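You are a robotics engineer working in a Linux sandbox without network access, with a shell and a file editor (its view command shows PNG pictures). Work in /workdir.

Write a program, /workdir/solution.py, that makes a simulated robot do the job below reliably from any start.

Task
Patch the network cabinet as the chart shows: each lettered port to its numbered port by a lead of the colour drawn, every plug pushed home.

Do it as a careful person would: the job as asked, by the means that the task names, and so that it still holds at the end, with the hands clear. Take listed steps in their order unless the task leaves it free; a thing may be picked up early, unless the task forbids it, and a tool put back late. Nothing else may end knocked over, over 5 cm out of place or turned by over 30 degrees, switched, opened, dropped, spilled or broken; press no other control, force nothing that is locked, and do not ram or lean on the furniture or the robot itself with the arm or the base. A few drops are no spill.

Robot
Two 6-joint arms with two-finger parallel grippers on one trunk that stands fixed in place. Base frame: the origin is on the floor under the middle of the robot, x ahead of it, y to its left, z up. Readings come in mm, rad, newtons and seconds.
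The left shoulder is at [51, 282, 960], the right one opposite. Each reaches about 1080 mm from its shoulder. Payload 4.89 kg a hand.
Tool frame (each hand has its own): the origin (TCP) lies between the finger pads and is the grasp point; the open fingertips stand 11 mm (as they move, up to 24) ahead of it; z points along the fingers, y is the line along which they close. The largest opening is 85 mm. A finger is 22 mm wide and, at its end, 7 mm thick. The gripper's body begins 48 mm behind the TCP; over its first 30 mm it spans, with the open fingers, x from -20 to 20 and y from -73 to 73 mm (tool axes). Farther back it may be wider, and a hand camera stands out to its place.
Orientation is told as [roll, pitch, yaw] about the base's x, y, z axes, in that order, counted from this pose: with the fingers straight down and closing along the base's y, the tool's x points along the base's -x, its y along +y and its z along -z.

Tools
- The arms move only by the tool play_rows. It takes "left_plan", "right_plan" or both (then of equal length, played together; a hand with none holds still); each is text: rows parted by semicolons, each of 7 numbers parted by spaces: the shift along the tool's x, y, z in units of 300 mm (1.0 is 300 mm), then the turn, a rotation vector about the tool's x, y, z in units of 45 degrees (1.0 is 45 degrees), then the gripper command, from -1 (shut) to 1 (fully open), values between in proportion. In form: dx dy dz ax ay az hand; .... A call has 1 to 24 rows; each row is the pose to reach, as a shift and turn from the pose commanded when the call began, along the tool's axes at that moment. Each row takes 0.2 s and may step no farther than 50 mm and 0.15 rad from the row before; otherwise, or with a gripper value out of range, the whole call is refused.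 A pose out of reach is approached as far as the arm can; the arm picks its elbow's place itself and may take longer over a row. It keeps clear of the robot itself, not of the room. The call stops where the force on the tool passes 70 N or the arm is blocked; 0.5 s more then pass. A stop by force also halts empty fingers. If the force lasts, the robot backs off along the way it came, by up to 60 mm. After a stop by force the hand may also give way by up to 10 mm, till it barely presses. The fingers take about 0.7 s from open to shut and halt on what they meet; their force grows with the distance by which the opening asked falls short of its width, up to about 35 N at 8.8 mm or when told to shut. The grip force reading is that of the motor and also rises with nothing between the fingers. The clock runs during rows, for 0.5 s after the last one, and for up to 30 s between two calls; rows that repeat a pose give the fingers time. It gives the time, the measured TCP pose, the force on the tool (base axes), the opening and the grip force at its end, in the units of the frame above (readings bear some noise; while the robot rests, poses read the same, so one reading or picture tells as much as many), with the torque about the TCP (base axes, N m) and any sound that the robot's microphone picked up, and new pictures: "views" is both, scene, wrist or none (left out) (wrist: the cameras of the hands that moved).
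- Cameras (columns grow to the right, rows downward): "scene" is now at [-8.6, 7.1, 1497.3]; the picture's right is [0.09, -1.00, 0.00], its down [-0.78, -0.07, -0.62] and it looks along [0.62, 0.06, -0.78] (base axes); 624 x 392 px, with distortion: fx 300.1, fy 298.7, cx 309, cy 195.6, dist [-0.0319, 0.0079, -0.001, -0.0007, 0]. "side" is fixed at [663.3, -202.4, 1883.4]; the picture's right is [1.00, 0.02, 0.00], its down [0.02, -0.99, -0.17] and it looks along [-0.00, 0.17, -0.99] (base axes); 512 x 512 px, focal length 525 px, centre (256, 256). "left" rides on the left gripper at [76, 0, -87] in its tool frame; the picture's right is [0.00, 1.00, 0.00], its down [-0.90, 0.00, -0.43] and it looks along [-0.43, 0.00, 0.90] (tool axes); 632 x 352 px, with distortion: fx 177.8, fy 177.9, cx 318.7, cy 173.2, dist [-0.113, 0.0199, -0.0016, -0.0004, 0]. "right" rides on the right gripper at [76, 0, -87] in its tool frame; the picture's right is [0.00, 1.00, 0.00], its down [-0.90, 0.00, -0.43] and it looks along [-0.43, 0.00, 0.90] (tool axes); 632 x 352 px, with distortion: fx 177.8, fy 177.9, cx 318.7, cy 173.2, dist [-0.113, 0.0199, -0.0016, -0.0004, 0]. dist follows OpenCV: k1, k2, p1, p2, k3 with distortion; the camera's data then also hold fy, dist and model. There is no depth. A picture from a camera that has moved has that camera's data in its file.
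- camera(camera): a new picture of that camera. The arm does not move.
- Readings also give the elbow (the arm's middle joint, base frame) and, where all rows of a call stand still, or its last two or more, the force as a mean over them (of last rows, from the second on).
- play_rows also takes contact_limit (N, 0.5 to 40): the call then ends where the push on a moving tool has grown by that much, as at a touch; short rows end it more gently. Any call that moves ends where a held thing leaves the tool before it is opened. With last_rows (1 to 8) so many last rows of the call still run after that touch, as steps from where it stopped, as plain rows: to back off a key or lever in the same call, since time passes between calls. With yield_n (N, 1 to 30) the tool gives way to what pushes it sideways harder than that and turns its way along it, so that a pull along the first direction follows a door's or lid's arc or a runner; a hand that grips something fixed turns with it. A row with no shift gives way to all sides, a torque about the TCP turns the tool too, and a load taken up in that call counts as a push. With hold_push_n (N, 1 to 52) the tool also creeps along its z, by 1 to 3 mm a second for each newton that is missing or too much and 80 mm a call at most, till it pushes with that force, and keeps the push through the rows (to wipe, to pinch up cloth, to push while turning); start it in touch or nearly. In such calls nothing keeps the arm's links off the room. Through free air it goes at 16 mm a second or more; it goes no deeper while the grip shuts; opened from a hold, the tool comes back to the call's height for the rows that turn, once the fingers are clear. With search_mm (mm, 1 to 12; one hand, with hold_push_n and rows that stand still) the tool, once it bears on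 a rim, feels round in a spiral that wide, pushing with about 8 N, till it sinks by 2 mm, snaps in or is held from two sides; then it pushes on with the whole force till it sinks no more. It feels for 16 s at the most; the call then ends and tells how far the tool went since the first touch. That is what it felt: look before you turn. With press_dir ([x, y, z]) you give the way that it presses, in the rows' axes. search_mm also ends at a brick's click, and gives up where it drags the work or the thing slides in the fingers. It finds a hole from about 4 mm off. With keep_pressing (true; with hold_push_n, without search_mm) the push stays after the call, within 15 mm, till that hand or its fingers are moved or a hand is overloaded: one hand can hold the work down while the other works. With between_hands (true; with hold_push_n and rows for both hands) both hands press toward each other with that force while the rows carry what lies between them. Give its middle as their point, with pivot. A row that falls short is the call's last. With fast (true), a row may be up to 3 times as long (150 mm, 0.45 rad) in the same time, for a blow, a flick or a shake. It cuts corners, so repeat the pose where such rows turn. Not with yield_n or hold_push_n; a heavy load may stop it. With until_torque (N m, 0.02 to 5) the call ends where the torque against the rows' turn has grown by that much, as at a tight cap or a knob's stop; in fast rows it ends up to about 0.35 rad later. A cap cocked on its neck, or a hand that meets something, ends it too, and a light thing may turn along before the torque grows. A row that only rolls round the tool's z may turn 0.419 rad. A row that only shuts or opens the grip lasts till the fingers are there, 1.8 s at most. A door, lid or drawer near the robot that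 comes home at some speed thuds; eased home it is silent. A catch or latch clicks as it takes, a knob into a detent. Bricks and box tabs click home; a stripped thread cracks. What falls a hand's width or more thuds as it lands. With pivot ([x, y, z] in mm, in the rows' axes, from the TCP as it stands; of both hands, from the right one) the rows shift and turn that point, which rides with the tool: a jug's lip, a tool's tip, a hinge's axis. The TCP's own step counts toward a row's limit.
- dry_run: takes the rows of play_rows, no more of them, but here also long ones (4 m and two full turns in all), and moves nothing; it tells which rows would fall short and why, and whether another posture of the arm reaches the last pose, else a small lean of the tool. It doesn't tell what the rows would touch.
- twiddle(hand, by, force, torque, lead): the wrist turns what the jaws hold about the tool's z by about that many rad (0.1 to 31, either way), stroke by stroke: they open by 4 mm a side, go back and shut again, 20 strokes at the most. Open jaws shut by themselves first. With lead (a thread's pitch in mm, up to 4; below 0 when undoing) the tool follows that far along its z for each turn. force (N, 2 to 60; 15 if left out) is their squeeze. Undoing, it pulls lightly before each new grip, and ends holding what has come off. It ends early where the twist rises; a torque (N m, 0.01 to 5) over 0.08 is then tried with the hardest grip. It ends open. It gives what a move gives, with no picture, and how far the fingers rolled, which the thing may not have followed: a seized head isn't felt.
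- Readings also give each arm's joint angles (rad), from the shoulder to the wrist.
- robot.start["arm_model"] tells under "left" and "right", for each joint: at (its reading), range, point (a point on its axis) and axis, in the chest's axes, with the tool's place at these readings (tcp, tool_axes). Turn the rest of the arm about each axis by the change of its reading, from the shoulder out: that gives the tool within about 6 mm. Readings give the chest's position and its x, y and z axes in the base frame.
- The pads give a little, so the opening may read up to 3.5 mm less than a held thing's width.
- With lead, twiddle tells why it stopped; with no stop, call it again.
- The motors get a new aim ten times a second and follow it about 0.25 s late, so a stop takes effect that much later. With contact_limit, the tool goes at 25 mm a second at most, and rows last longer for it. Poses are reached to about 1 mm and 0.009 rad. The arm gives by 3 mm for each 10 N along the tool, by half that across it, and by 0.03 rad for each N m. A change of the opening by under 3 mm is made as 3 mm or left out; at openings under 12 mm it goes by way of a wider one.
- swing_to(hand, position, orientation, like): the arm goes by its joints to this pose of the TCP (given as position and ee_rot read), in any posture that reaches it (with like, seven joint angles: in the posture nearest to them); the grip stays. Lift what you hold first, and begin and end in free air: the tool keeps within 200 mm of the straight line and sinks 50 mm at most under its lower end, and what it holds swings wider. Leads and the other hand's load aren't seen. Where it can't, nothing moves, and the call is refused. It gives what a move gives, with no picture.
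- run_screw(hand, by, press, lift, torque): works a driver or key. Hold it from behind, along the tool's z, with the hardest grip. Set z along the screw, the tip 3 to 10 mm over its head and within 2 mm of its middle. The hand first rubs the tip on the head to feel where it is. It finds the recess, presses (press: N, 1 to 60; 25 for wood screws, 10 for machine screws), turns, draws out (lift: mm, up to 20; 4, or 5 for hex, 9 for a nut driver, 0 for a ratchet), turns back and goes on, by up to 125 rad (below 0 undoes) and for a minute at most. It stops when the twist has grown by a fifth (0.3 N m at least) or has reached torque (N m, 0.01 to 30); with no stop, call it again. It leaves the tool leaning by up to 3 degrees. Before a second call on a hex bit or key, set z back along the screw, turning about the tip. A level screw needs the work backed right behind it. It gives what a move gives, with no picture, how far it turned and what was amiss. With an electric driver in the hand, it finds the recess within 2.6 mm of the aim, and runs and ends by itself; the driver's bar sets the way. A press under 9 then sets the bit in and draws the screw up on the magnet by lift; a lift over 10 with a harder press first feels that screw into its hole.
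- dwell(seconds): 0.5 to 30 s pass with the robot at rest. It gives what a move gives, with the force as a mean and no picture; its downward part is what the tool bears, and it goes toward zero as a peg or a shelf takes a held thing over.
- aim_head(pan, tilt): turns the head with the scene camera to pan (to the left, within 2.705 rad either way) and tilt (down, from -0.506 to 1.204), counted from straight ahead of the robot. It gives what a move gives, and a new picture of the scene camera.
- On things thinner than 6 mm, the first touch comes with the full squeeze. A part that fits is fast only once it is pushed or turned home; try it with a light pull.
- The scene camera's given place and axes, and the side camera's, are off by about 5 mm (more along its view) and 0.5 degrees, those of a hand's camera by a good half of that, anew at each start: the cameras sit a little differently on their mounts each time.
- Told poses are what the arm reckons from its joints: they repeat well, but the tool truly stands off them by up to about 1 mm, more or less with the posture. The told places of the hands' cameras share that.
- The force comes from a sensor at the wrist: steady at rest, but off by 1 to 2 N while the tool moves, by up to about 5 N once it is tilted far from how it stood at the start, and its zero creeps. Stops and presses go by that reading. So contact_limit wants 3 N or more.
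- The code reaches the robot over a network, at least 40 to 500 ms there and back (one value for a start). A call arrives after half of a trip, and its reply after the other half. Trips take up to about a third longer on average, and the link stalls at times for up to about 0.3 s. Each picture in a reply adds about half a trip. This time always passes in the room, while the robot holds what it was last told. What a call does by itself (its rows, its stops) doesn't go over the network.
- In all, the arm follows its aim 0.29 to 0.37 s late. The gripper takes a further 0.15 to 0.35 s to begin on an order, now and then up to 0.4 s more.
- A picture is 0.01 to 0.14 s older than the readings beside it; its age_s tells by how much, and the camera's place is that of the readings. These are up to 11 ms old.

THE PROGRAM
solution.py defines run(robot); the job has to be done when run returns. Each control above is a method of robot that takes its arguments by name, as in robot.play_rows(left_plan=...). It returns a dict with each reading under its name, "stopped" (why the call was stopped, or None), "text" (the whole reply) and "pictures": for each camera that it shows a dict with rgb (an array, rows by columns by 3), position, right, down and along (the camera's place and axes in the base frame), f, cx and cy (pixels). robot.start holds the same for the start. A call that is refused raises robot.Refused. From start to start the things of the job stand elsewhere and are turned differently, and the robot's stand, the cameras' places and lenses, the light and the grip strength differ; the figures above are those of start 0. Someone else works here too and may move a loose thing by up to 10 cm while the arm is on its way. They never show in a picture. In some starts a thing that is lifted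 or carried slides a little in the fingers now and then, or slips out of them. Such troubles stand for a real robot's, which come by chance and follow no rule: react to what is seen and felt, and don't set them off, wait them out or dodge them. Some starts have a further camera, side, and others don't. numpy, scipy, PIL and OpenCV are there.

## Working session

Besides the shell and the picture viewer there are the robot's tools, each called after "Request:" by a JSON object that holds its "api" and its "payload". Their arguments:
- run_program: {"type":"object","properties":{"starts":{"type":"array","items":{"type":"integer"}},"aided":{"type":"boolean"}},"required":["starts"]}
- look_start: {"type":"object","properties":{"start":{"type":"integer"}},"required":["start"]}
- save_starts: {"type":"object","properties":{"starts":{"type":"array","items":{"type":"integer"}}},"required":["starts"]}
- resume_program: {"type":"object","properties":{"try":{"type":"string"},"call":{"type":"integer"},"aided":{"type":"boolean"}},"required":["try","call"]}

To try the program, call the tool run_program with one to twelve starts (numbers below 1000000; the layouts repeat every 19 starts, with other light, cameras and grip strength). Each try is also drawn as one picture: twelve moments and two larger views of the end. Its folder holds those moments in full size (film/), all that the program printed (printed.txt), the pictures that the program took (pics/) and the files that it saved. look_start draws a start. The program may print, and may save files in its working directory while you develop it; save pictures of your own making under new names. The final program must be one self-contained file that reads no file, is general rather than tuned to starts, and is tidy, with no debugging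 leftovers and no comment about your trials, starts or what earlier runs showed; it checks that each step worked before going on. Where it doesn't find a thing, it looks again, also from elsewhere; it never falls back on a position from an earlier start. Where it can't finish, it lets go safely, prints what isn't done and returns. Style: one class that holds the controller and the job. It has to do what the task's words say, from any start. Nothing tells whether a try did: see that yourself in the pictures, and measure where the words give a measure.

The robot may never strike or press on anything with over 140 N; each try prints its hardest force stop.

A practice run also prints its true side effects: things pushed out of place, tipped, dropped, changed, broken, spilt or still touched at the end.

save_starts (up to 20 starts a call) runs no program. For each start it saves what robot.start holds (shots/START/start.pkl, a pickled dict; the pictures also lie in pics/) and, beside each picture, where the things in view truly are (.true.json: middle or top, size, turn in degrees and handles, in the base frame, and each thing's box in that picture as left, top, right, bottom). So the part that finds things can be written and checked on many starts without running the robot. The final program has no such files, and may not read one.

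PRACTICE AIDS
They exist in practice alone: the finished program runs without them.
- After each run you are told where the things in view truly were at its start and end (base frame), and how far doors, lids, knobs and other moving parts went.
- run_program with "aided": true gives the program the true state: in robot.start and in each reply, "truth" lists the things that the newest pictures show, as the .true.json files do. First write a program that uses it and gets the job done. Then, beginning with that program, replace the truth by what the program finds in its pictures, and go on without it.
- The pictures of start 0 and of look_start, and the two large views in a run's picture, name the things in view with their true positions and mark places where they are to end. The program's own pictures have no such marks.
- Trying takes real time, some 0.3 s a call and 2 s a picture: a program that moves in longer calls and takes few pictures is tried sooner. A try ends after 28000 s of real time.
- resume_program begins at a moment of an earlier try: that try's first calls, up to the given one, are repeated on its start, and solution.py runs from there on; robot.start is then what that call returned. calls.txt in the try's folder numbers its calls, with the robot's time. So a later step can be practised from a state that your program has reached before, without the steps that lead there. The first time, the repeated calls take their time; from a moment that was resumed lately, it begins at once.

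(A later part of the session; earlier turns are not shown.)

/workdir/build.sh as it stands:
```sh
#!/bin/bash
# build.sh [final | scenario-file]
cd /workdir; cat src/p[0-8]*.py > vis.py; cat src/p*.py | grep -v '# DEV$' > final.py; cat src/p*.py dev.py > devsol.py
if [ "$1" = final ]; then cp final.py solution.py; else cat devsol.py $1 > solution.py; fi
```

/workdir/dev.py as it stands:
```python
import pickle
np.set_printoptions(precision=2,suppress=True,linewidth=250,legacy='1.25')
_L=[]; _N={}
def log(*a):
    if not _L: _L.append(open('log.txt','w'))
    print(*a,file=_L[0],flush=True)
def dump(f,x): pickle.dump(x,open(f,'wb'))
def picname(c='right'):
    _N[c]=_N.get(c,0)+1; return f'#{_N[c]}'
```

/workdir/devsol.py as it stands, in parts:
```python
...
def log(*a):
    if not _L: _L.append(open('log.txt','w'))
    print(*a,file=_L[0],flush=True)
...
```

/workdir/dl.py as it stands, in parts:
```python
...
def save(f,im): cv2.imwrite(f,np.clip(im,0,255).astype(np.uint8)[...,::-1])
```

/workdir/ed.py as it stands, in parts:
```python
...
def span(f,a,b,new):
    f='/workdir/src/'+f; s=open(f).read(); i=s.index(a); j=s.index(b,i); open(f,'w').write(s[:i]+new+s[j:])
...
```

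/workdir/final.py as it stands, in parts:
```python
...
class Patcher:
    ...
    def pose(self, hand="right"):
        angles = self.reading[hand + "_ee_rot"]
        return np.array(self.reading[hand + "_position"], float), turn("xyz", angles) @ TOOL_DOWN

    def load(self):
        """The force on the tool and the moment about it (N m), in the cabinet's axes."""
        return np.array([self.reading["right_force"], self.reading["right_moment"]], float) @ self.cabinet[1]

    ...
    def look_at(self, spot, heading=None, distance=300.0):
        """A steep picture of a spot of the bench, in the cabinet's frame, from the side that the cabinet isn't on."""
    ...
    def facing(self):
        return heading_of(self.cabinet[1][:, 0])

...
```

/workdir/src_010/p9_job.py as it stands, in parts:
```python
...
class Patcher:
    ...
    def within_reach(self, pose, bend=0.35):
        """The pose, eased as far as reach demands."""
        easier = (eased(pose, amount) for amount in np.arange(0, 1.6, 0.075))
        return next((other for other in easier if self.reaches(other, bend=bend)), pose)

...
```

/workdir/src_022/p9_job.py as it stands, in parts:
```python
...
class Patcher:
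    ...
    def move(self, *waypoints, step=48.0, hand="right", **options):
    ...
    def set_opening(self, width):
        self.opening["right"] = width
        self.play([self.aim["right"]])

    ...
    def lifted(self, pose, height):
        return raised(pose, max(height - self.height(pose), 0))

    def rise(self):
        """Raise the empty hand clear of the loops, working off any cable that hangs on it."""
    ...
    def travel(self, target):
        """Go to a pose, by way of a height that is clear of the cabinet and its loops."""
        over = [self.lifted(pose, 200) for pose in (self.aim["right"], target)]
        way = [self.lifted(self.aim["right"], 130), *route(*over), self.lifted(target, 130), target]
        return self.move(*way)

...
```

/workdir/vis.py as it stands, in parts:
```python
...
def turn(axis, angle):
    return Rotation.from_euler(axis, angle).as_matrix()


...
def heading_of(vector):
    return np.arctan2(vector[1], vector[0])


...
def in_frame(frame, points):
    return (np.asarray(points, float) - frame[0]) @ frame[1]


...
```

View /tmp/m.png

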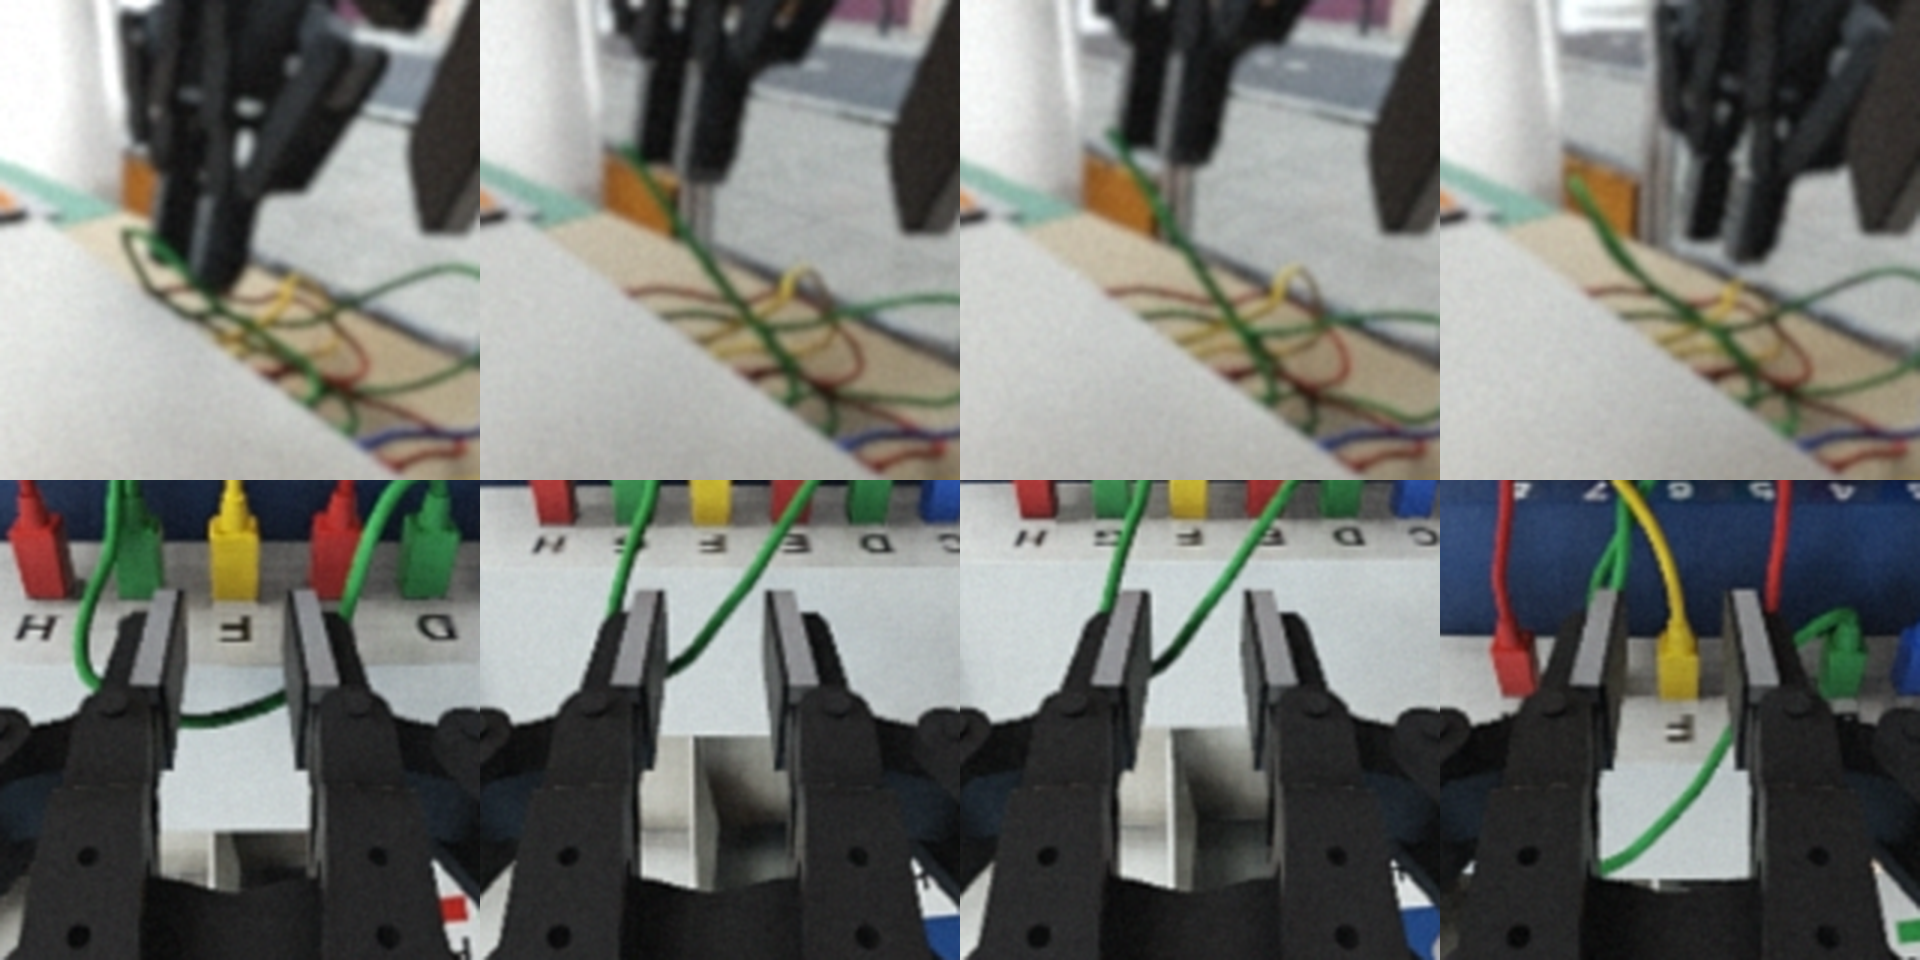

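```bash
cd /workdir && ls -d runs/021*; cat runs/021*/printed.txt | head -30; cat runs/021*/calls.txt | head -5; tail -30 runs/021*/solution.py; grep -n "LOWER\|UPPER\|cabinet\|stop\|track" runs/019_start76/log.txt | cut -c1-150 | head -50
```

```text
runs/021_start101
t: 80.5
left_position: [629.7, 289.4, 1640.0]
left_ee_rot: [-0.002, -1.4, 0.002]
left_force: [3.2, -1.9, -5.0]
left_moment: [-0.1, -0.5, 0.24]
left_gripper_width: 85.2
left_gripper_force: 0.1
left_joint angles: [-0.01, -0.059, 0.0, 1.1, 2.438, 1.559, -0.002]
left_elbow: [35.0, 412.9, 1384.0]
right_position: [482.0, -115.1, 778.6]
right_ee_rot: [0.103, -0.228, -0.436]
right_force: [-1.4, -2.1, -1.0]
right_moment: [0.14, -0.12, 0.02]
right_gripper_width: 21.2
right_gripper_force: 0.1
right_joint angles: [0.415, 0.45, 0.0, 2.238, 2.918, 1.674, 0.827]
right_elbow: [226.9, -338.9, 1343.1]
right joints allow a turn about the tool's z of: [2.094, -3.84]
chest position: [0.0, -0.0, 959.9]
chest axes: [[1.0, 0.0, 0.0], [0.0, 1.0, 0.0001], [0.0, -0.0001, 1.0]]
head pan, tilt: [0.002, 0.848]
stopped in row 7 (right hand): the force on the tool changed by as much as was asked; the commanded pose now
[-1.4, -1.8, -0.6] [0.16, -0.16, 0.01]
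1 3.9 s play_rows
2 5.3 s aim_head
3 10.8 s play_rows
4 11.0 s camera
5 12.9 s play_rows
def run(robot):
    print(robot.start["text"][:900])
    r = robot.dwell(seconds=1)
    print(r["right_force"], r["right_moment"])
    robot.camera(camera="right")
6:cabinet (array([ 2.23, -6.61, -2.69]), -0.01, array([-0.84,  1.38, -3.89]))
14:LOWER 1 blue -1 43.2
17:  track 14 of 16 plugs 0 [0.11 0.11]
30:  !! stop the force on the tool changed by as much as was  at [-102. -165.   37.] off [ 0. -0.  9.] 113.6
33:  track 14 of 16 plugs 0 [0.21 0.25]
52:LOWER 1 blue -1 240.6
55:  track 14 of 16 plugs 0 [0.22 0.11]
71:UPPER 10 336.9
73:  track 13 of 15 plugs 1 [0.06 0.28]
82:LOWER 2 blue -1 399.9
85:  track 12 of 14 plugs 2 [0.14 0.39]
98:UPPER 8 492.8
100:  track 11 of 13 plugs 3 [0.06 0.57]
109:LOWER 3 red -1 553.5
112:  track 11 of 12 plugs 3 [0.57 0.52]
124:  !! stop the force on the tool changed by as much as was  at [  6. 225.  33.] off [0. 0. 5.] 631.7
125:LOWER 3 red -1 635.1
128:  track 11 of 12 plugs 3 [0.4  0.27]
138:  !! stop the force on the tool changed by as much as was  at [-21. 231.  31.] off [-0. -0.  5.] 665.1
143:  !! stop the force on the tool changed by as much as was  at [-73. -53.  31.] off [-0.  0.  3.] 709.8
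144:LOWER 3 red -1 713.1
147:  track 11 of 12 plugs 3 [0.33 0.42]
160:UPPER 12 807.4
162:  track 10 of 11 plugs 4 [0.11 0.25]
171:LOWER 4 green -1 862.0
174:  track 9 of 10 plugs 5 [0.35 0.5 ]
186:  !! stop the force on the tool changed by as much as was  at [-131. -166.   29.] off [ 1. -0.  3.] 894.9
192:UPPER 11 965.0
194:  track 7 of 9 plugs 6 [0.16 0.35]
203:  !! stop it sank and bears again, or is held from two sid at [ 39.  15. 113.] off [0. 7. 3.] 1014.2
206:LOWER 5 green -1 1038.8
209:  track 7 of 8 plugs 6 [0.14 0.09]
227:  !! stop the force on the tool changed by as much as was  at [-215. -226.   37.] off [ 0. -0.  9.] 1164.8
228:LOWER 5 green -1 1168.1
231:  track 7 of 8 plugs 6 [0.38 0.4 ]
246:LOWER 5 green -1 1250.9
249:  track 7 of 8 plugs 6 [0.4  0.12]
266:  !! stop the force on the tool changed by as much as was  at [-215. -225.   31.] off [ 0. -0.  3.] 1379.2
267:LOWER 5 green -1 1382.5
270:  track 7 of 8 plugs 6 [0.31 0.2 ]
281:  !! stop the force on the tool changed by as much as was  at [-214. -223.   35.] off [0. 0. 5.] 1417.0
286:  !! stop the force on the tool changed by as much as was  at [-215. -226.   31.] off [ 0. -0.  3.] 1459.5
287:LOWER 5 green -1 1462.8
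290:  track 6 of 8 plugs 6 [0.09 0.31]
301:  !! stop the force on the tool changed by as much as was  at [-215. -219.   34.] off [-0. -0.  3.] 1497.0
307:UPPER 14 1564.4
309:  track 7 of 7 plugs 7 [0.47 0.29]
318:LOWER 6 red -1 1613.7
321:  track 6 of 6 plugs 8 [0.26 0.31]
337:UPPER 15 1721.7
```

```bash
cd /workdir && sed -n '337,400p' runs/019_start76/log.txt | cut -c1-170; grep -n -A14 "def rise" src/p9_job.py
```

```text
UPPER 15 1721.7
  pic #124 [ -62. -145.  183.]
  track 3 of 5 plugs 10 [0.28 0.32]
  mates [([-82.0, -183.0], 0.18, 0.87, -99, 33)]
  pic #125 [-105. -105.  111.]
  pic #126 [ -91. -184.   86.]
  fit [ -84.2 -182.6    8.1] [-0.02  0.3 ] roll 0.23
  !! stop the force on the tool changed by as much as was  at [ -91. -185.   31.] off [ 0. -0.  5.] 1740.5
  grip 12.9 along -4 skew 0.0 [-3.5  0.  27.6] 0.15 True short 5.2 crowd 0.07
  !! stop the force on the tool changed by as much as was  at [-107. -220.   33.] off [0. 1. 5.] 1758.8
UPPER 15 1762.0
  pic #127 [ -61. -145.  183.]
  track 3 of 5 plugs 9 [0.37 0.44]
  mates [([-87.0, -229.0], -0.87, 0.97, -9.8, 12)]
  pic #128 [ -32. -171.  111.]
  pic #129 [ -94. -222.   86.]
  fit [ -87.9 -227.6   10.1] [ 0.26 -0.82] roll 0.04
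  grip 14.1 along -4 skew 0.0 [-3.5  0.  20.9] 0.32 True short -0.3 crowd 0.0
  pic #130 [   8. -104.  109.]
  inhand [-2.31 -1.57] tilt 0.212 0.58
  push -2:0 1:0 3:4 5:3 7:8 8:11 8:13 11:9 [11.   0.4 -0.2] [-9. -1.  1.] [0.01 0.  ] True
LOWER 7 yellow -1 1817.0
  pic #131 [ -80. -213.  181.]
  pic #132 [ -66. -147.  184.]
  track 1 of 4 plugs 10 [0.2  2.52]
  pic #133 [-66.   8. 171.]
  pic #134 [-74. -10. 161.]
  pic #135 [-58.   8. 156.]
  pic #136 [-73.  24. 160.]
cabinet (array([ 0.82, -0.43, -0.25]), 0.002, array([-0.84,  1.44, -3.91]))
  zone []
  pic #137 [ -17. -104.  212.]
  cand [-129. -146.] 0.49 side 1.0 (True, 0.0, 0.3) True
  cand [-105. -162.] 0.46 side -1.0 (True, 0.0, 0.26) True
  pic #138 [-124.  -84.  111.]
  pic #139 [ -96. -159.   86.]
  fit [-103.4 -159.5    8.9] [ 0.07 -2.77] roll -0.27
  !! stop the force on the tool changed by as much as was  at [ -97. -157.   38.] off [-0.  2. 10.] 1862.0
  grip 21.3 along -4 skew 0.0 [-4.7  0.  30. ] 0.14 True short 9.9 crowd 0.25
LOWER 7 yellow -1 1865.3
  pic #140 [ -80. -214.  181.]
  pic #141 [ -67. -147.  183.]
  track 1 of 4 plugs 10 [0.68 0.05]
  zone []
  pic #142 [-39. -91. 213.]
  cand [-129. -145.] 0.6 side 1.0 (True, 0.0, 0.13) True
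  cand [-103. -165.] 0.42 side -1.0 (True, 0.0, 0.29) True
  pic #143 [-122.  -87.  111.]
  pic #144 [ -94. -162.   86.]
  fit [-102.4 -162.6    8.8] [ 0.06 -2.79] roll -0.22
  grip 1.9 along -64 skew 0.0 [-63.7   0.   18.9] 0.02 False short -0.5 crowd 0.0
  stage -1.0 [ 61. 239.]
  !! stop the force on the tool changed by as much as was  at [ -42. -140.  164.] off [  -0.    1. -256.] 1913.4
  snag
LOWER 7 yellow -1 1931.2
  pic #145 [ -82. -213.  178.]
  pic #146 [ -69. -148.  182.]
  track 0 of 4 plugs 0 [0. 0.]
  pic #147 [-70.   4. 168.]
  pic #148 [-76. -11. 161.]
  pic #149 [-61.   5. 154.]
  pic #150 [-73.  21. 158.]
cabinet None
  heard pop, thud, thud, thud
82:    def rise(self):
83-        """Raise the empty hand clear of the loops, working off any cable that hangs on it."""
84-        start = self.aim["right"]
85-        for count, aside in enumerate((0, 0, -25, 25, 0)):
86-            over = start[0] + aside * self.cabinet[1][:, 1], start[1]
87-            self.move(*(within_reach(pose, 0.2) for pose in (self.lifted(start, 130), self.lifted(over, 235))),
88-                      contact_limit=8 + 4 * count)
89-            if not self.reading["stopped"]:
90-                return
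91-            log('  hooked')  # DEV
92-            self.move(self.lifted(start, 130), start, contact_limit=10)
93-            self.set_opening(40 * (count % 2))
94-        raise RuntimeError("a cable hangs on the hand")
95-
96-    def travel(self, target):
```

```bash
cd /workdir && grep -n " 1931.2 \| 192[0-9]\.[0-9] " runs/019_start76/calls.txt; grep " 88[0-9]\.[0-9] \| 89[0-9]\.[0-9] " runs/022_start130/calls.txt; python3 - <<'E'
from ed import *
span(J,'    def rise(self):','    def travel(self, target):','''    def rise(self):
        """Raise the empty hand clear of the loops.  Where one hangs on it, slacken that and step out of it."""
        foot = self.aim["right"]
        for count, veer in enumerate((0.0, 0.0, 1.5, -1.5, 0.0, 0.0)):
            rest = self.reading["right_force"]
            self.move(*(within_reach(self.lifted(foot, height), 0.2) for height in (130, 235)),
                      contact_limit=8 + 3 * count)
            if not self.reading["stopped"]:
                return
            pull = heading_of(np.subtract(self.reading["right_force"], rest))
            log('  hooked', (np.subtract(self.reading["right_force"], rest) @ self.cabinet[1]).round(1))  # DEV
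            self.move(foot, (foot[0] + 35 * turn("z", pull + veer)[:, 0], foot[1]), contact_limit=10)
            self.set_opening(40 * (count % 2))
            foot = self.aim["right"]
        raise RuntimeError("a cable hangs on the hand")

''')
E
grep -n -A22 "def rise" src/p9_job.py; cat ed.py
```

```text
680:680 1923.0 s play_rows
681:681 1924.7 s play_rows
682:682 1926.5 s play_rows
683:683 1928.2 s play_rows
684:684 1929.6 s play_rows
685:685 1931.2 s play_rows
371 880.0 s play_rows
372 881.0 s play_rows
373 882.0 s play_rows
374 883.0 s play_rows
375 884.0 s play_rows
376 885.0 s play_rows
377 886.4 s play_rows
378 887.8 s play_rows
379 890.4 s play_rows
380 892.4 s play_rows
381 894.4 s play_rows
382 898.8 s play_rows
82:    def rise(self):
83-        """Raise the empty hand clear of the loops.  Where one hangs on it, slacken that and step out of it."""
84-        foot = self.aim["right"]
85-        for count, veer in enumerate((0.0, 0.0, 1.5, -1.5, 0.0, 0.0)):
86-            rest = self.reading["right_force"]
87-            self.move(*(within_reach(self.lifted(foot, height), 0.2) for height in (130, 235)),
88-                      contact_limit=8 + 3 * count)
89-            if not self.reading["stopped"]:
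90-                return
91-            pull = heading_of(np.subtract(self.reading["right_force"], rest))
92-            log('  hooked', (np.subtract(self.reading["right_force"], rest) @ self.cabinet[1]).round(1))  # DEV
93-            self.move(foot, (foot[0] + 35 * turn("z", pull + veer)[:, 0], foot[1]), contact_limit=10)
94-            self.set_opening(40 * (count % 2))
95-            foot = self.aim["right"]
96-        raise RuntimeError("a cable hangs on the hand")
97-
98-    def travel(self, target):
99-        """Go to a pose, by way of a height that is clear of the cabinet and its loops."""
100-        over = [self.lifted(pose, 200) for pose in (self.aim["right"], target)]
101-        way = [self.lifted(self.aim["right"], 130), *route(*over), self.lifted(target, 130), target]
102-        return self.move(*way)
103-
104-    def look_at(self, spot, heading=None, distance=300.0):
def sub(f,old,new):
    f='/workdir/src/'+f; s=open(f).read(); assert s.count(old)==1,(s.count(old),old); open(f,'w').write(s.replace(old,new))
def span(f,a,b,new):
    f='/workdir/src/'+f; s=open(f).read(); i=s.index(a); j=s.index(b,i); open(f,'w').write(s[:i]+new+s[j:])
J='p9_job.py'
```

```bash
cd /workdir && ls runs/019_start76/*.pkl; python3 - <<'E'
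import pickle
cabs=[pickle.load(open(f'runs/{r}/cab.pkl','rb')) for r in ('022_start130','019_start76')]
C=[(c[0].tolist(),c[1].tolist(),m.tolist()) for c,m in cabs]
open('scen_hook.py','w').write(f'''

def run(robot):
    j = Patcher(robot)
    o, a, m = {C}[robot.start["t"] > 1800]
    j.cabinet, j.mount = (np.array(o), np.array(a)), np.array(m)
    j.opening["right"] = robot.start["right_gripper_width"]
    play = j.play
    def seen(*a, **k):
        r = play(*a, **k); robot.camera(camera="right")
        print(in_frame(j.cabinet, j.pose()[0]).round(), j.load()[0].round(1), j.reading["right_gripper_width"], bool(j.reading["stopped"]))
        return r
    j.play = seen
    j.rise()
    j.play = play
    j.look_at((-100, 0), j.facing(), 270.0)
''')
E
./build.sh scen_hook.py
```

```text
runs/019_start76/cab.pkl
```

Request:
{"api": "resume_program", "payload": {"try": "022_start130", "call": 594}}

```text
start 130: the program ran to its end; ended at 1445 s after 10 calls; force stops 0; side effects: none; picture: runs/024_start130/film.png
truly, at the start (base frame, mm): blue patch lead middle [320.0, -117.0, 745.0]; blue plug middle [419.0, -141.0, 748.0], turned -91.0 degrees; blue plug middle [419.0, -97.0, 748.0], turned -91.0 degrees; yellow patch lead middle [996.0, -188.0, 745.0]; yellow plug middle [895.0, -188.0, 748.0], turned 78.0 degrees; yellow plug middle [905.0, -145.0, 748.0], turned 78.0 degrees; blue patch lead middle [440.0, -72.0, 745.0]; blue plug middle [543.0, -90.0, 748.0], turned -72.0 degrees; blue plug middle [530.0, -48.0, 748.0], turned -72.0 degrees; green patch lead middle [873.0, -118.0, 745.0]; green plug middle [768.0, -120.0, 748.0], turned 58.0 degrees; green plug middle [792.0, -83.0, 748.0], turned 58.0 degrees; red patch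 lead middle [327.0, 80.0, 746.0]; red plug middle [404.0, 23.0, 748.0], turned -112.0 degrees; red plug middle [428.0, 54.0, 748.0], turned -111.0 degrees; yellow patch lead middle [976.0, -19.0, 745.0]
truly, at the end (base frame, mm): blue patch lead middle [554.0, -49.0, 799.0]; blue plug middle [545.0, 75.0, 832.0], turned -11.0 degrees; blue plug middle [588.0, -1.0, 777.0], turned -15.0 degrees; yellow patch lead middle [711.0, -84.0, 795.0]; yellow plug middle [734.0, -36.0, 777.0], turned -14.0 degrees; yellow plug middle [691.0, 41.0, 832.0], turned -13.0 degrees; blue patch lead middle [570.0, -58.0, 792.0]; blue plug middle [604.0, 61.0, 832.0], turned -11.0 degrees; blue plug middle [560.0, 5.0, 777.0], turned -12.0 degrees; green patch lead middle [682.0, 6.0, 846.0]; green plug middle [647.0, -16.0, 778.0], turned -11.0 degrees; green plug middle [633.0, 54.0, 833.0], turned -11.0 degrees; red patch lead middle [637.0, -63.0, 777.0]; red plug middle [661.0, 48.0, 832.0], turned -15.0 degrees; red plug middle [617.0, -9.0, 777.0], turned -16.0 degrees; yellow patch lead middle [499.0, -26.0, 800.0]
[ 41. -43. 199.] [-2.8  1.9 -4.5] 23.8 True
[ 23. -18. 151.] [-1.1 -0.5 -0.6] 23.8 False
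[ 24. -18. 151.] [-1.4 -0.9 -0.7] 0.0 False
[ 23. -18. 235.] [-1.5 -0.1 -0.3] 0.0 False
```

Request:
{"api": "resume_program", "payload": {"try": "019_start76", "call": 685}}

```text
start 76: the program crashed; ended at 2000 s after 36 calls; force stops 0; side effects: wnw lead red2 is still touched; picture: runs/025_start76/film.png
truly, at the start (base frame, mm): blue patch lead middle [450.0, 0.0, 746.0]; blue plug middle [546.0, -24.0, 748.0], turned -97.0 degrees; blue plug middle [552.0, 20.0, 748.0], turned -97.0 degrees; yellow patch lead middle [1001.0, -170.0, 745.0]; yellow plug middle [901.0, -179.0, 748.0], turned 83.0 degrees; yellow plug middle [906.0, -135.0, 748.0], turned 83.0 degrees; blue patch lead middle [433.0, -63.0, 745.0]; blue plug middle [528.0, -100.0, 748.0], turned -98.0 degrees; blue plug middle [534.0, -56.0, 748.0], turned -98.0 degrees; green patch lead middle [942.0, -58.0, 745.0]; green plug middle [842.0, -78.0, 748.0], turned 89.0 degrees; green plug middle [843.0, -34.0, 748.0], turned 89.0 degrees; red patch lead middle [366.0, 14.0, 745.0]; red plug middle [463.0, -11.0, 748.0], turned -92.0 degrees; red plug middle [465.0, 33.0, 748.0], turned -92.0 degrees; yellow patch lead middle [844.0, -40.0, 746.0]
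truly, at the end (base frame, mm): blue patch lead middle [643.0, 10.0, 770.0]; blue plug middle [639.0, 104.0, 832.0], turned -4.0 degrees; blue plug middle [607.0, 41.0, 777.0], turned -4.0 degrees; yellow patch lead middle [1001.0, -171.0, 745.0]; yellow plug middle [900.0, -191.0, 748.0], turned 87.0 degrees; yellow plug middle [906.0, -135.0, 748.0], turned 82.0 degrees; blue patch lead middle [578.0, -7.0, 807.0]; blue plug middle [580.0, 106.0, 832.0], turned -2.0 degrees; blue plug middle [637.0, 39.0, 777.0], turned -4.0 degrees; green patch lead middle [713.0, -6.0, 787.0]; green plug middle [697.0, 37.0, 777.0], turned -4.0 degrees; green plug middle [671.0, 103.0, 832.0], turned 0.0 degrees; red patch lead middle [701.0, -14.0, 780.0]; red plug middle [701.0, 101.0, 832.0], turned 0.0 degrees; red plug middle [667.0, 38.0, 777.0], turned -4.0 degrees; yellow patch lead middle [899.0, 14.0, 747.0]
[ -43. -205.  137.] [ 2.3  3.2 -3. ] 30.4 True
[ -36. -175.  109.] [-0.1 -0.3 -0.4] 30.0 False
[ -36. -175.  109.] [ 0.  -0.3 -0.3] 0.0 False
[ -35. -174.  148.] [ 2.4  3.6 -4.5] 0.0 True
[ -19. -146.  111.] [ 0.3 -1.  -0.3] 0.0 False
[ -19. -146.  111.] [ 0.5 -0.7 -0.6] 39.9 False
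[ -18. -146.  184.] [ 1.1  2.7 -8.3] 39.9 True
[ -53. -137.  112.] [ 1.5  0.5 -1. ] 39.9 False
[ -54. -137.  112.] [2.  2.3 0. ] 1.9 False
[ -50. -131.  122.] [ 2.9  4.5 -5.6] 1.9 True
[ -21. -148.  112.] [-0.4  6.5 -5.1] 1.9 False
[ -21. -147.  110.] [0.7 0.  0.1] 39.9 False
[ -17. -146.  209.] [  2.1   4.4 -13.5] 39.9 True
[ -13. -114.  118.] [ 0.5 -0.6 -0.2] 39.9 False
[ -13. -114.  119.] [ 0.1 -0.4 -0.1] 2.7 False
[  -8. -110.  140.] [ 2.9  1.5 -5.5] 2.7 True
[ 15. -95. 119.] [-1.9 -0.9  2. ] 2.7 False
[ 16. -94. 117.] [ 0.9 -0.1 -0.2] 39.9 False
Traceback (most recent call last):
  File "solution.py", line 1540, in run
    j.rise()
    ~~~~~~^^
  File "solution.py", line 841, in rise
    raise RuntimeError("a cable hangs on the hand")
RuntimeError: a cable hangs on the hand
```

```bash
cd /workdir && python3 - <<'E'
from PIL import Image
import glob
gs=sorted(glob.glob('runs/025_start76/pics/*_right.png')); print(len(gs))
W=Image.new('RGB',(632*3,352*4))
for i,k in enumerate((0,1,2,3,5,6,7,8,9,12,14,17)):
    W.paste(Image.open(gs[k]).crop((158,120,474,296)).resize((632,352),Image.LANCZOS),(632*(i%3),352*(i//3)))
W.save('/tmp/m.png')
E
```

```text
18
```

View /tmp/m.png

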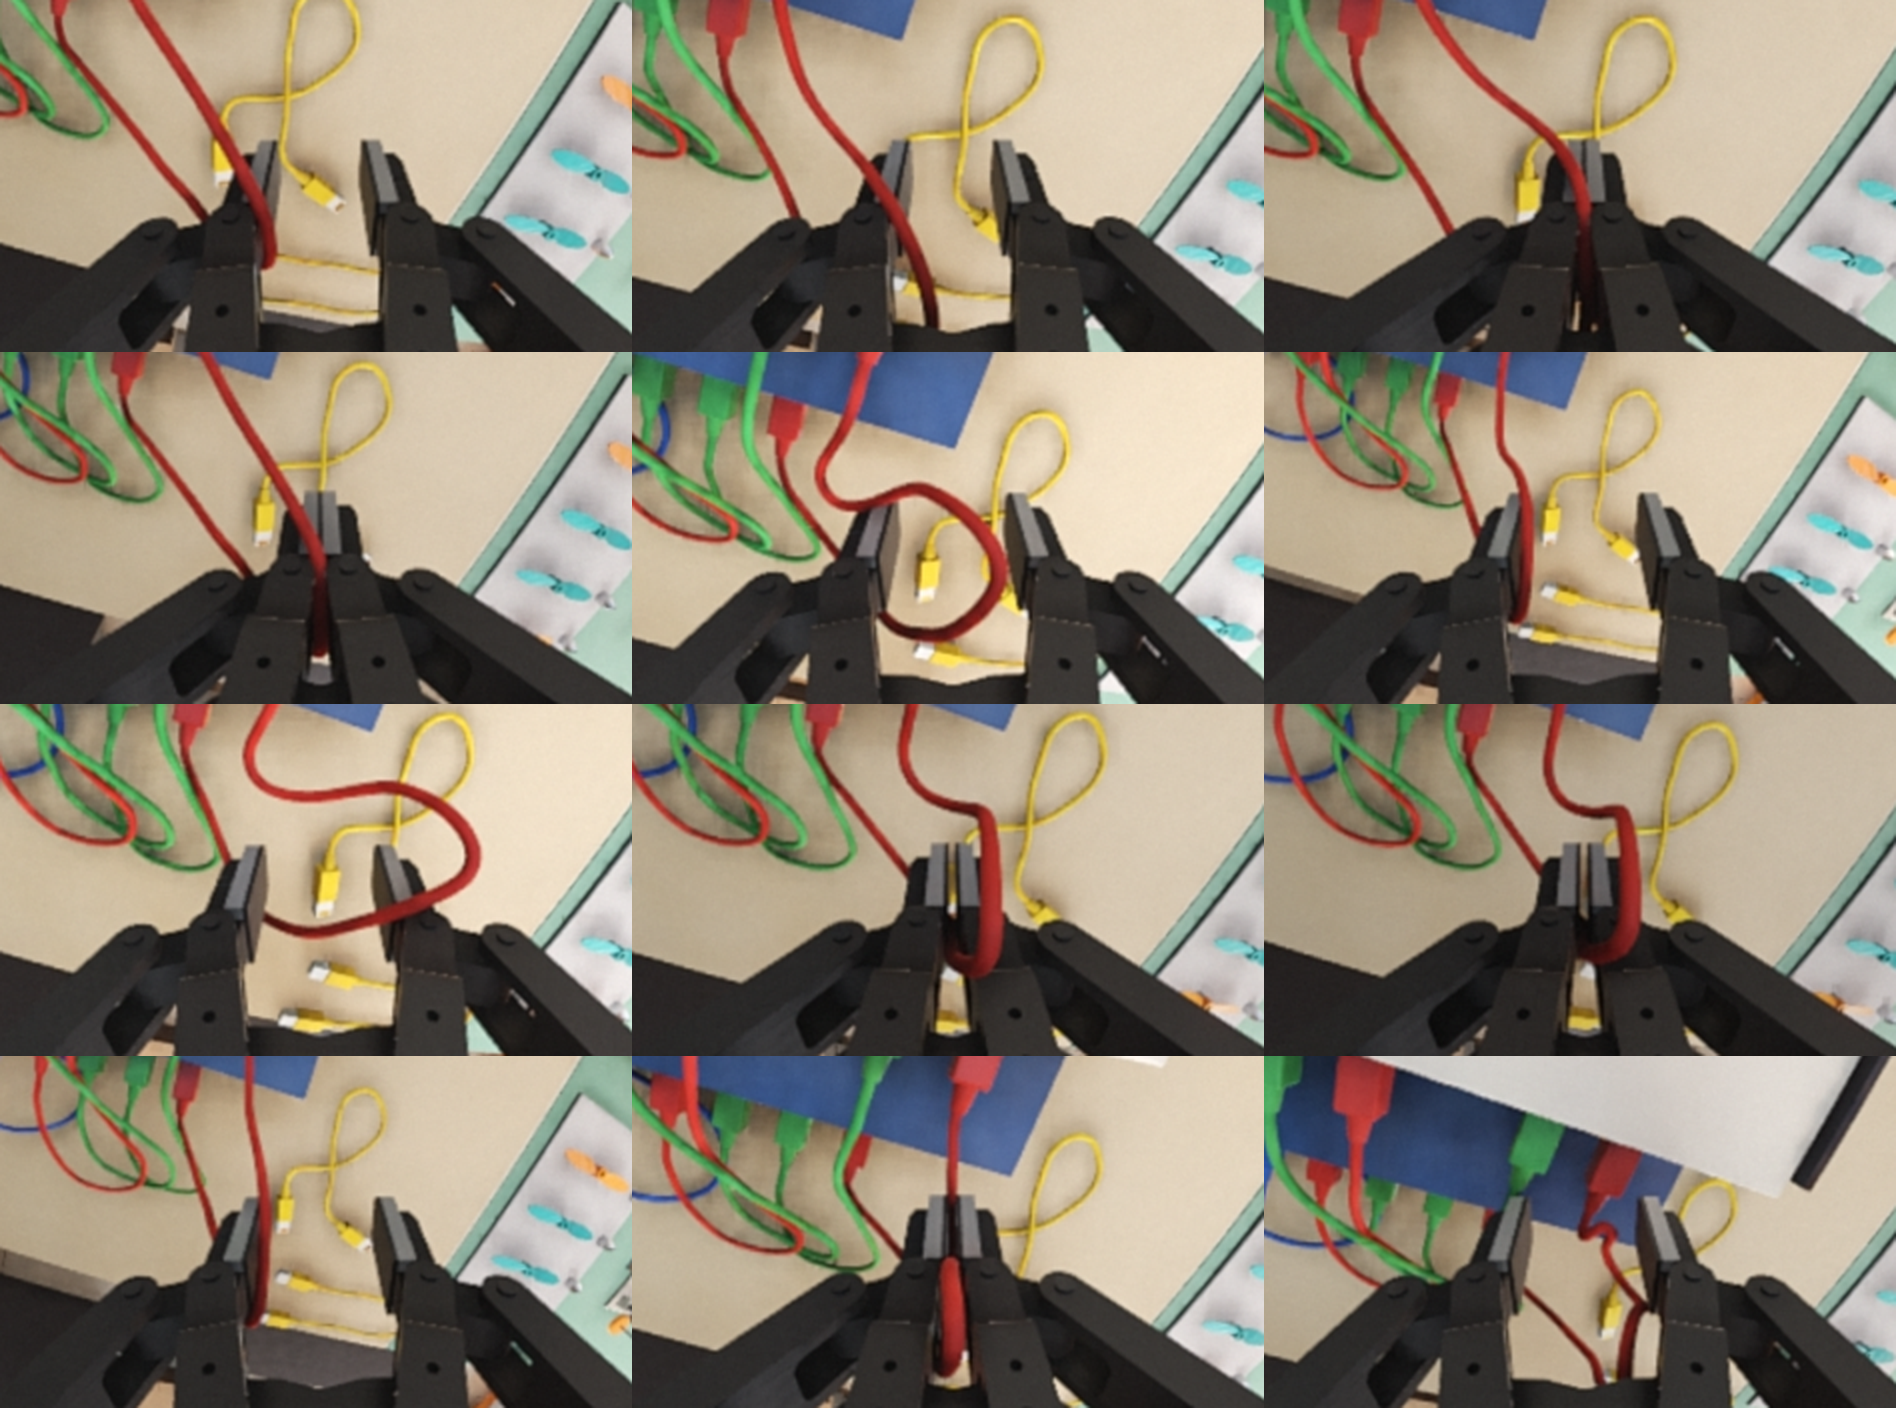

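```bash
cd /workdir && python3 - <<'E'
from ed import *
span(J,'    def rise(self):','    def travel(self, target):','''    def rise(self):
        """Raise the empty hand clear of the loops.  Where one hangs on it, slacken that and step out of it."""
        for count in range(8):
            foot, rest = self.aim["right"], self.reading["right_force"]
            self.move(*(within_reach(self.lifted(foot, height), 0.2) for height in (130, 235)),
                      contact_limit=8 + 2 * count)
            if not self.reading["stopped"]:
                return
            pull = heading_of(np.subtract(self.reading["right_force"], rest))
            log('  hooked', (np.subtract(self.reading["right_force"], rest) @ self.cabinet[1]).round(1))  # DEV
            self.opening["right"] = 60
            self.move(foot, (foot[0] + 45 * turn("z", pull)[:, 0], foot[1]), contact_limit=10)
        raise RuntimeError("a cable hangs on the hand")

''')
E
./build.sh scen_hook.py
```

```text
(no output)
```

Request:
{"api": "resume_program", "payload": {"try": "019_start76", "call": 685}}

```text
start 76: the program ran to its end; ended at 1954 s after 9 calls; force stops 0; side effects: none; picture: runs/026_start76/film.png
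truly, at the start (base frame, mm): blue patch lead middle [450.0, 0.0, 746.0]; blue plug middle [546.0, -24.0, 748.0], turned -97.0 degrees; blue plug middle [552.0, 20.0, 748.0], turned -97.0 degrees; yellow patch lead middle [1001.0, -170.0, 745.0]; yellow plug middle [901.0, -179.0, 748.0], turned 83.0 degrees; yellow plug middle [906.0, -135.0, 748.0], turned 83.0 degrees; blue patch lead middle [433.0, -63.0, 745.0]; blue plug middle [528.0, -100.0, 748.0], turned -98.0 degrees; blue plug middle [534.0, -56.0, 748.0], turned -98.0 degrees; green patch lead middle [942.0, -58.0, 745.0]; green plug middle [842.0, -78.0, 748.0], turned 89.0 degrees; green plug middle [843.0, -34.0, 748.0], turned 89.0 degrees; red patch lead middle [366.0, 14.0, 745.0]; red plug middle [463.0, -11.0, 748.0], turned -92.0 degrees; red plug middle [465.0, 33.0, 748.0], turned -92.0 degrees; yellow patch lead middle [844.0, -40.0, 746.0]
truly, at the end (base frame, mm): blue patch lead middle [647.0, 13.0, 770.0]; blue plug middle [642.0, 108.0, 832.0], turned -2.0 degrees; blue plug middle [611.0, 43.0, 777.0], turned -3.0 degrees; yellow patch lead middle [1001.0, -171.0, 745.0]; yellow plug middle [900.0, -191.0, 748.0], turned 87.0 degrees; yellow plug middle [906.0, -135.0, 748.0], turned 82.0 degrees; blue patch lead middle [585.0, -6.0, 808.0]; blue plug middle [582.0, 108.0, 832.0], turned 0.0 degrees; blue plug middle [641.0, 42.0, 777.0], turned -2.0 degrees; green patch lead middle [717.0, -2.0, 788.0]; green plug middle [701.0, 42.0, 777.0], turned -3.0 degrees; green plug middle [673.0, 107.0, 832.0], turned 2.0 degrees; red patch lead middle [706.0, -10.0, 782.0]; red plug middle [703.0, 106.0, 832.0], turned 1.0 degrees; red plug middle [671.0, 42.0, 777.0], turned -2.0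 degrees; yellow patch lead middle [899.0, 14.0, 747.0]
[ -43. -205.  137.] [ 2.3  3.2 -3. ] 30.4 True
[ -32. -165.  110.] [ 0.6  0.  -0.5] 60.4 False
[ -32. -166.  236.] [ 0.4 -0.1 -0.6] 60.4 False
```

Request:
{"api": "resume_program", "payload": {"try": "022_start130", "call": 594}}

```text
start 130: the program ran to its end; ended at 1444 s after 8 calls; force stops 0; side effects: none; picture: runs/027_start130/film.png
truly, at the start (base frame, mm): blue patch lead middle [320.0, -117.0, 745.0]; blue plug middle [419.0, -141.0, 748.0], turned -91.0 degrees; blue plug middle [419.0, -97.0, 748.0], turned -91.0 degrees; yellow patch lead middle [996.0, -188.0, 745.0]; yellow plug middle [895.0, -188.0, 748.0], turned 78.0 degrees; yellow plug middle [905.0, -145.0, 748.0], turned 78.0 degrees; blue patch lead middle [440.0, -72.0, 745.0]; blue plug middle [543.0, -90.0, 748.0], turned -72.0 degrees; blue plug middle [530.0, -48.0, 748.0], turned -72.0 degrees; green patch lead middle [873.0, -118.0, 745.0]; green plug middle [768.0, -120.0, 748.0], turned 58.0 degrees; green plug middle [792.0, -83.0, 748.0], turned 58.0 degrees; red patch lead middle [327.0, 80.0, 746.0]; red plug middle [404.0, 23.0, 748.0], turned -112.0 degrees; red plug middle [428.0, 54.0, 748.0], turned -111.0 degrees; yellow patch lead middle [976.0, -19.0, 745.0]
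truly, at the end (base frame, mm): blue patch lead middle [554.0, -49.0, 799.0]; blue plug middle [545.0, 75.0, 832.0], turned -11.0 degrees; blue plug middle [588.0, -1.0, 777.0], turned -15.0 degrees; yellow patch lead middle [713.0, -84.0, 796.0]; yellow plug middle [734.0, -36.0, 777.0], turned -14.0 degrees; yellow plug middle [691.0, 41.0, 832.0], turned -13.0 degrees; blue patch lead middle [570.0, -58.0, 792.0]; blue plug middle [604.0, 61.0, 832.0], turned -11.0 degrees; blue plug middle [560.0, 5.0, 777.0], turned -12.0 degrees; green patch lead middle [688.0, 3.0, 841.0]; green plug middle [647.0, -16.0, 778.0], turned -11.0 degrees; green plug middle [633.0, 54.0, 833.0], turned -11.0 degrees; red patch lead middle [637.0, -63.0, 777.0]; red plug middle [661.0, 48.0, 832.0], turned -15.0 degrees; red plug middle [617.0, -9.0, 777.0], turned -16.0 degrees; yellow patch lead middle [499.0, -26.0, 800.0]
[ 41. -43. 199.] [-2.8  1.9 -4.5] 23.8 True
[ 18. -10. 151.] [-0.8 -0.6 -0.6] 60.5 False
[ 17. -10. 235.] [-0.5 -0.9 -0.9] 60.5 False
```

Request:
{"api": "resume_program", "payload": {"try": "022_start130", "call": 378}}

```text
start 130: the program ran to its end; ended at 902 s after 8 calls; force stops 0; side effects: none; picture: runs/028_start130/film.png
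truly, at the start (base frame, mm): blue patch lead middle [320.0, -117.0, 745.0]; blue plug middle [419.0, -141.0, 748.0], turned -91.0 degrees; blue plug middle [419.0, -97.0, 748.0], turned -91.0 degrees; yellow patch lead middle [996.0, -188.0, 745.0]; yellow plug middle [895.0, -188.0, 748.0], turned 78.0 degrees; yellow plug middle [905.0, -145.0, 748.0], turned 78.0 degrees; blue patch lead middle [440.0, -72.0, 745.0]; blue plug middle [543.0, -90.0, 748.0], turned -72.0 degrees; blue plug middle [530.0, -48.0, 748.0], turned -72.0 degrees; green patch lead middle [873.0, -118.0, 745.0]; green plug middle [768.0, -120.0, 748.0], turned 58.0 degrees; green plug middle [792.0, -83.0, 748.0], turned 58.0 degrees; red patch lead middle [327.0, 80.0, 746.0]; red plug middle [404.0, 23.0, 748.0], turned -112.0 degrees; red plug middle [428.0, 54.0, 748.0], turned -111.0 degrees; yellow patch lead middle [976.0, -19.0, 745.0]
truly, at the end (base frame, mm): blue patch lead middle [527.0, -42.0, 804.0]; blue plug middle [545.0, 75.0, 832.0], turned -13.0 degrees; blue plug middle [588.0, -2.0, 777.0], turned -15.0 degrees; yellow patch lead middle [996.0, -188.0, 745.0]; yellow plug middle [895.0, -188.0, 748.0], turned 78.0 degrees; yellow plug middle [905.0, -145.0, 748.0], turned 78.0 degrees; blue patch lead middle [556.0, -56.0, 799.0]; blue plug middle [603.0, 61.0, 832.0], turned -14.0 degrees; blue plug middle [559.0, 5.0, 777.0], turned -15.0 degrees; green patch lead middle [691.0, 6.0, 831.0]; green plug middle [647.0, -16.0, 778.0], turned -11.0 degrees; green plug middle [633.0, 53.0, 833.0], turned -11.0 degrees; red patch lead middle [637.0, -64.0, 777.0]; red plug middle [662.0, 47.0, 832.0], turned -11.0 degrees; red plug middle [617.0, -9.0, 777.0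], turned -16.0 degrees; yellow patch lead middle [976.0, -19.0, 745.0]
[ 40. -73. 175.] [-5.1  2.3 -4.7] 23.8 True
[ 11. -46. 150.] [-1.  -1.   0.3] 60.8 False
[ 11. -46. 235.] [-0.1 -1.2 -0.4] 60.8 False
```

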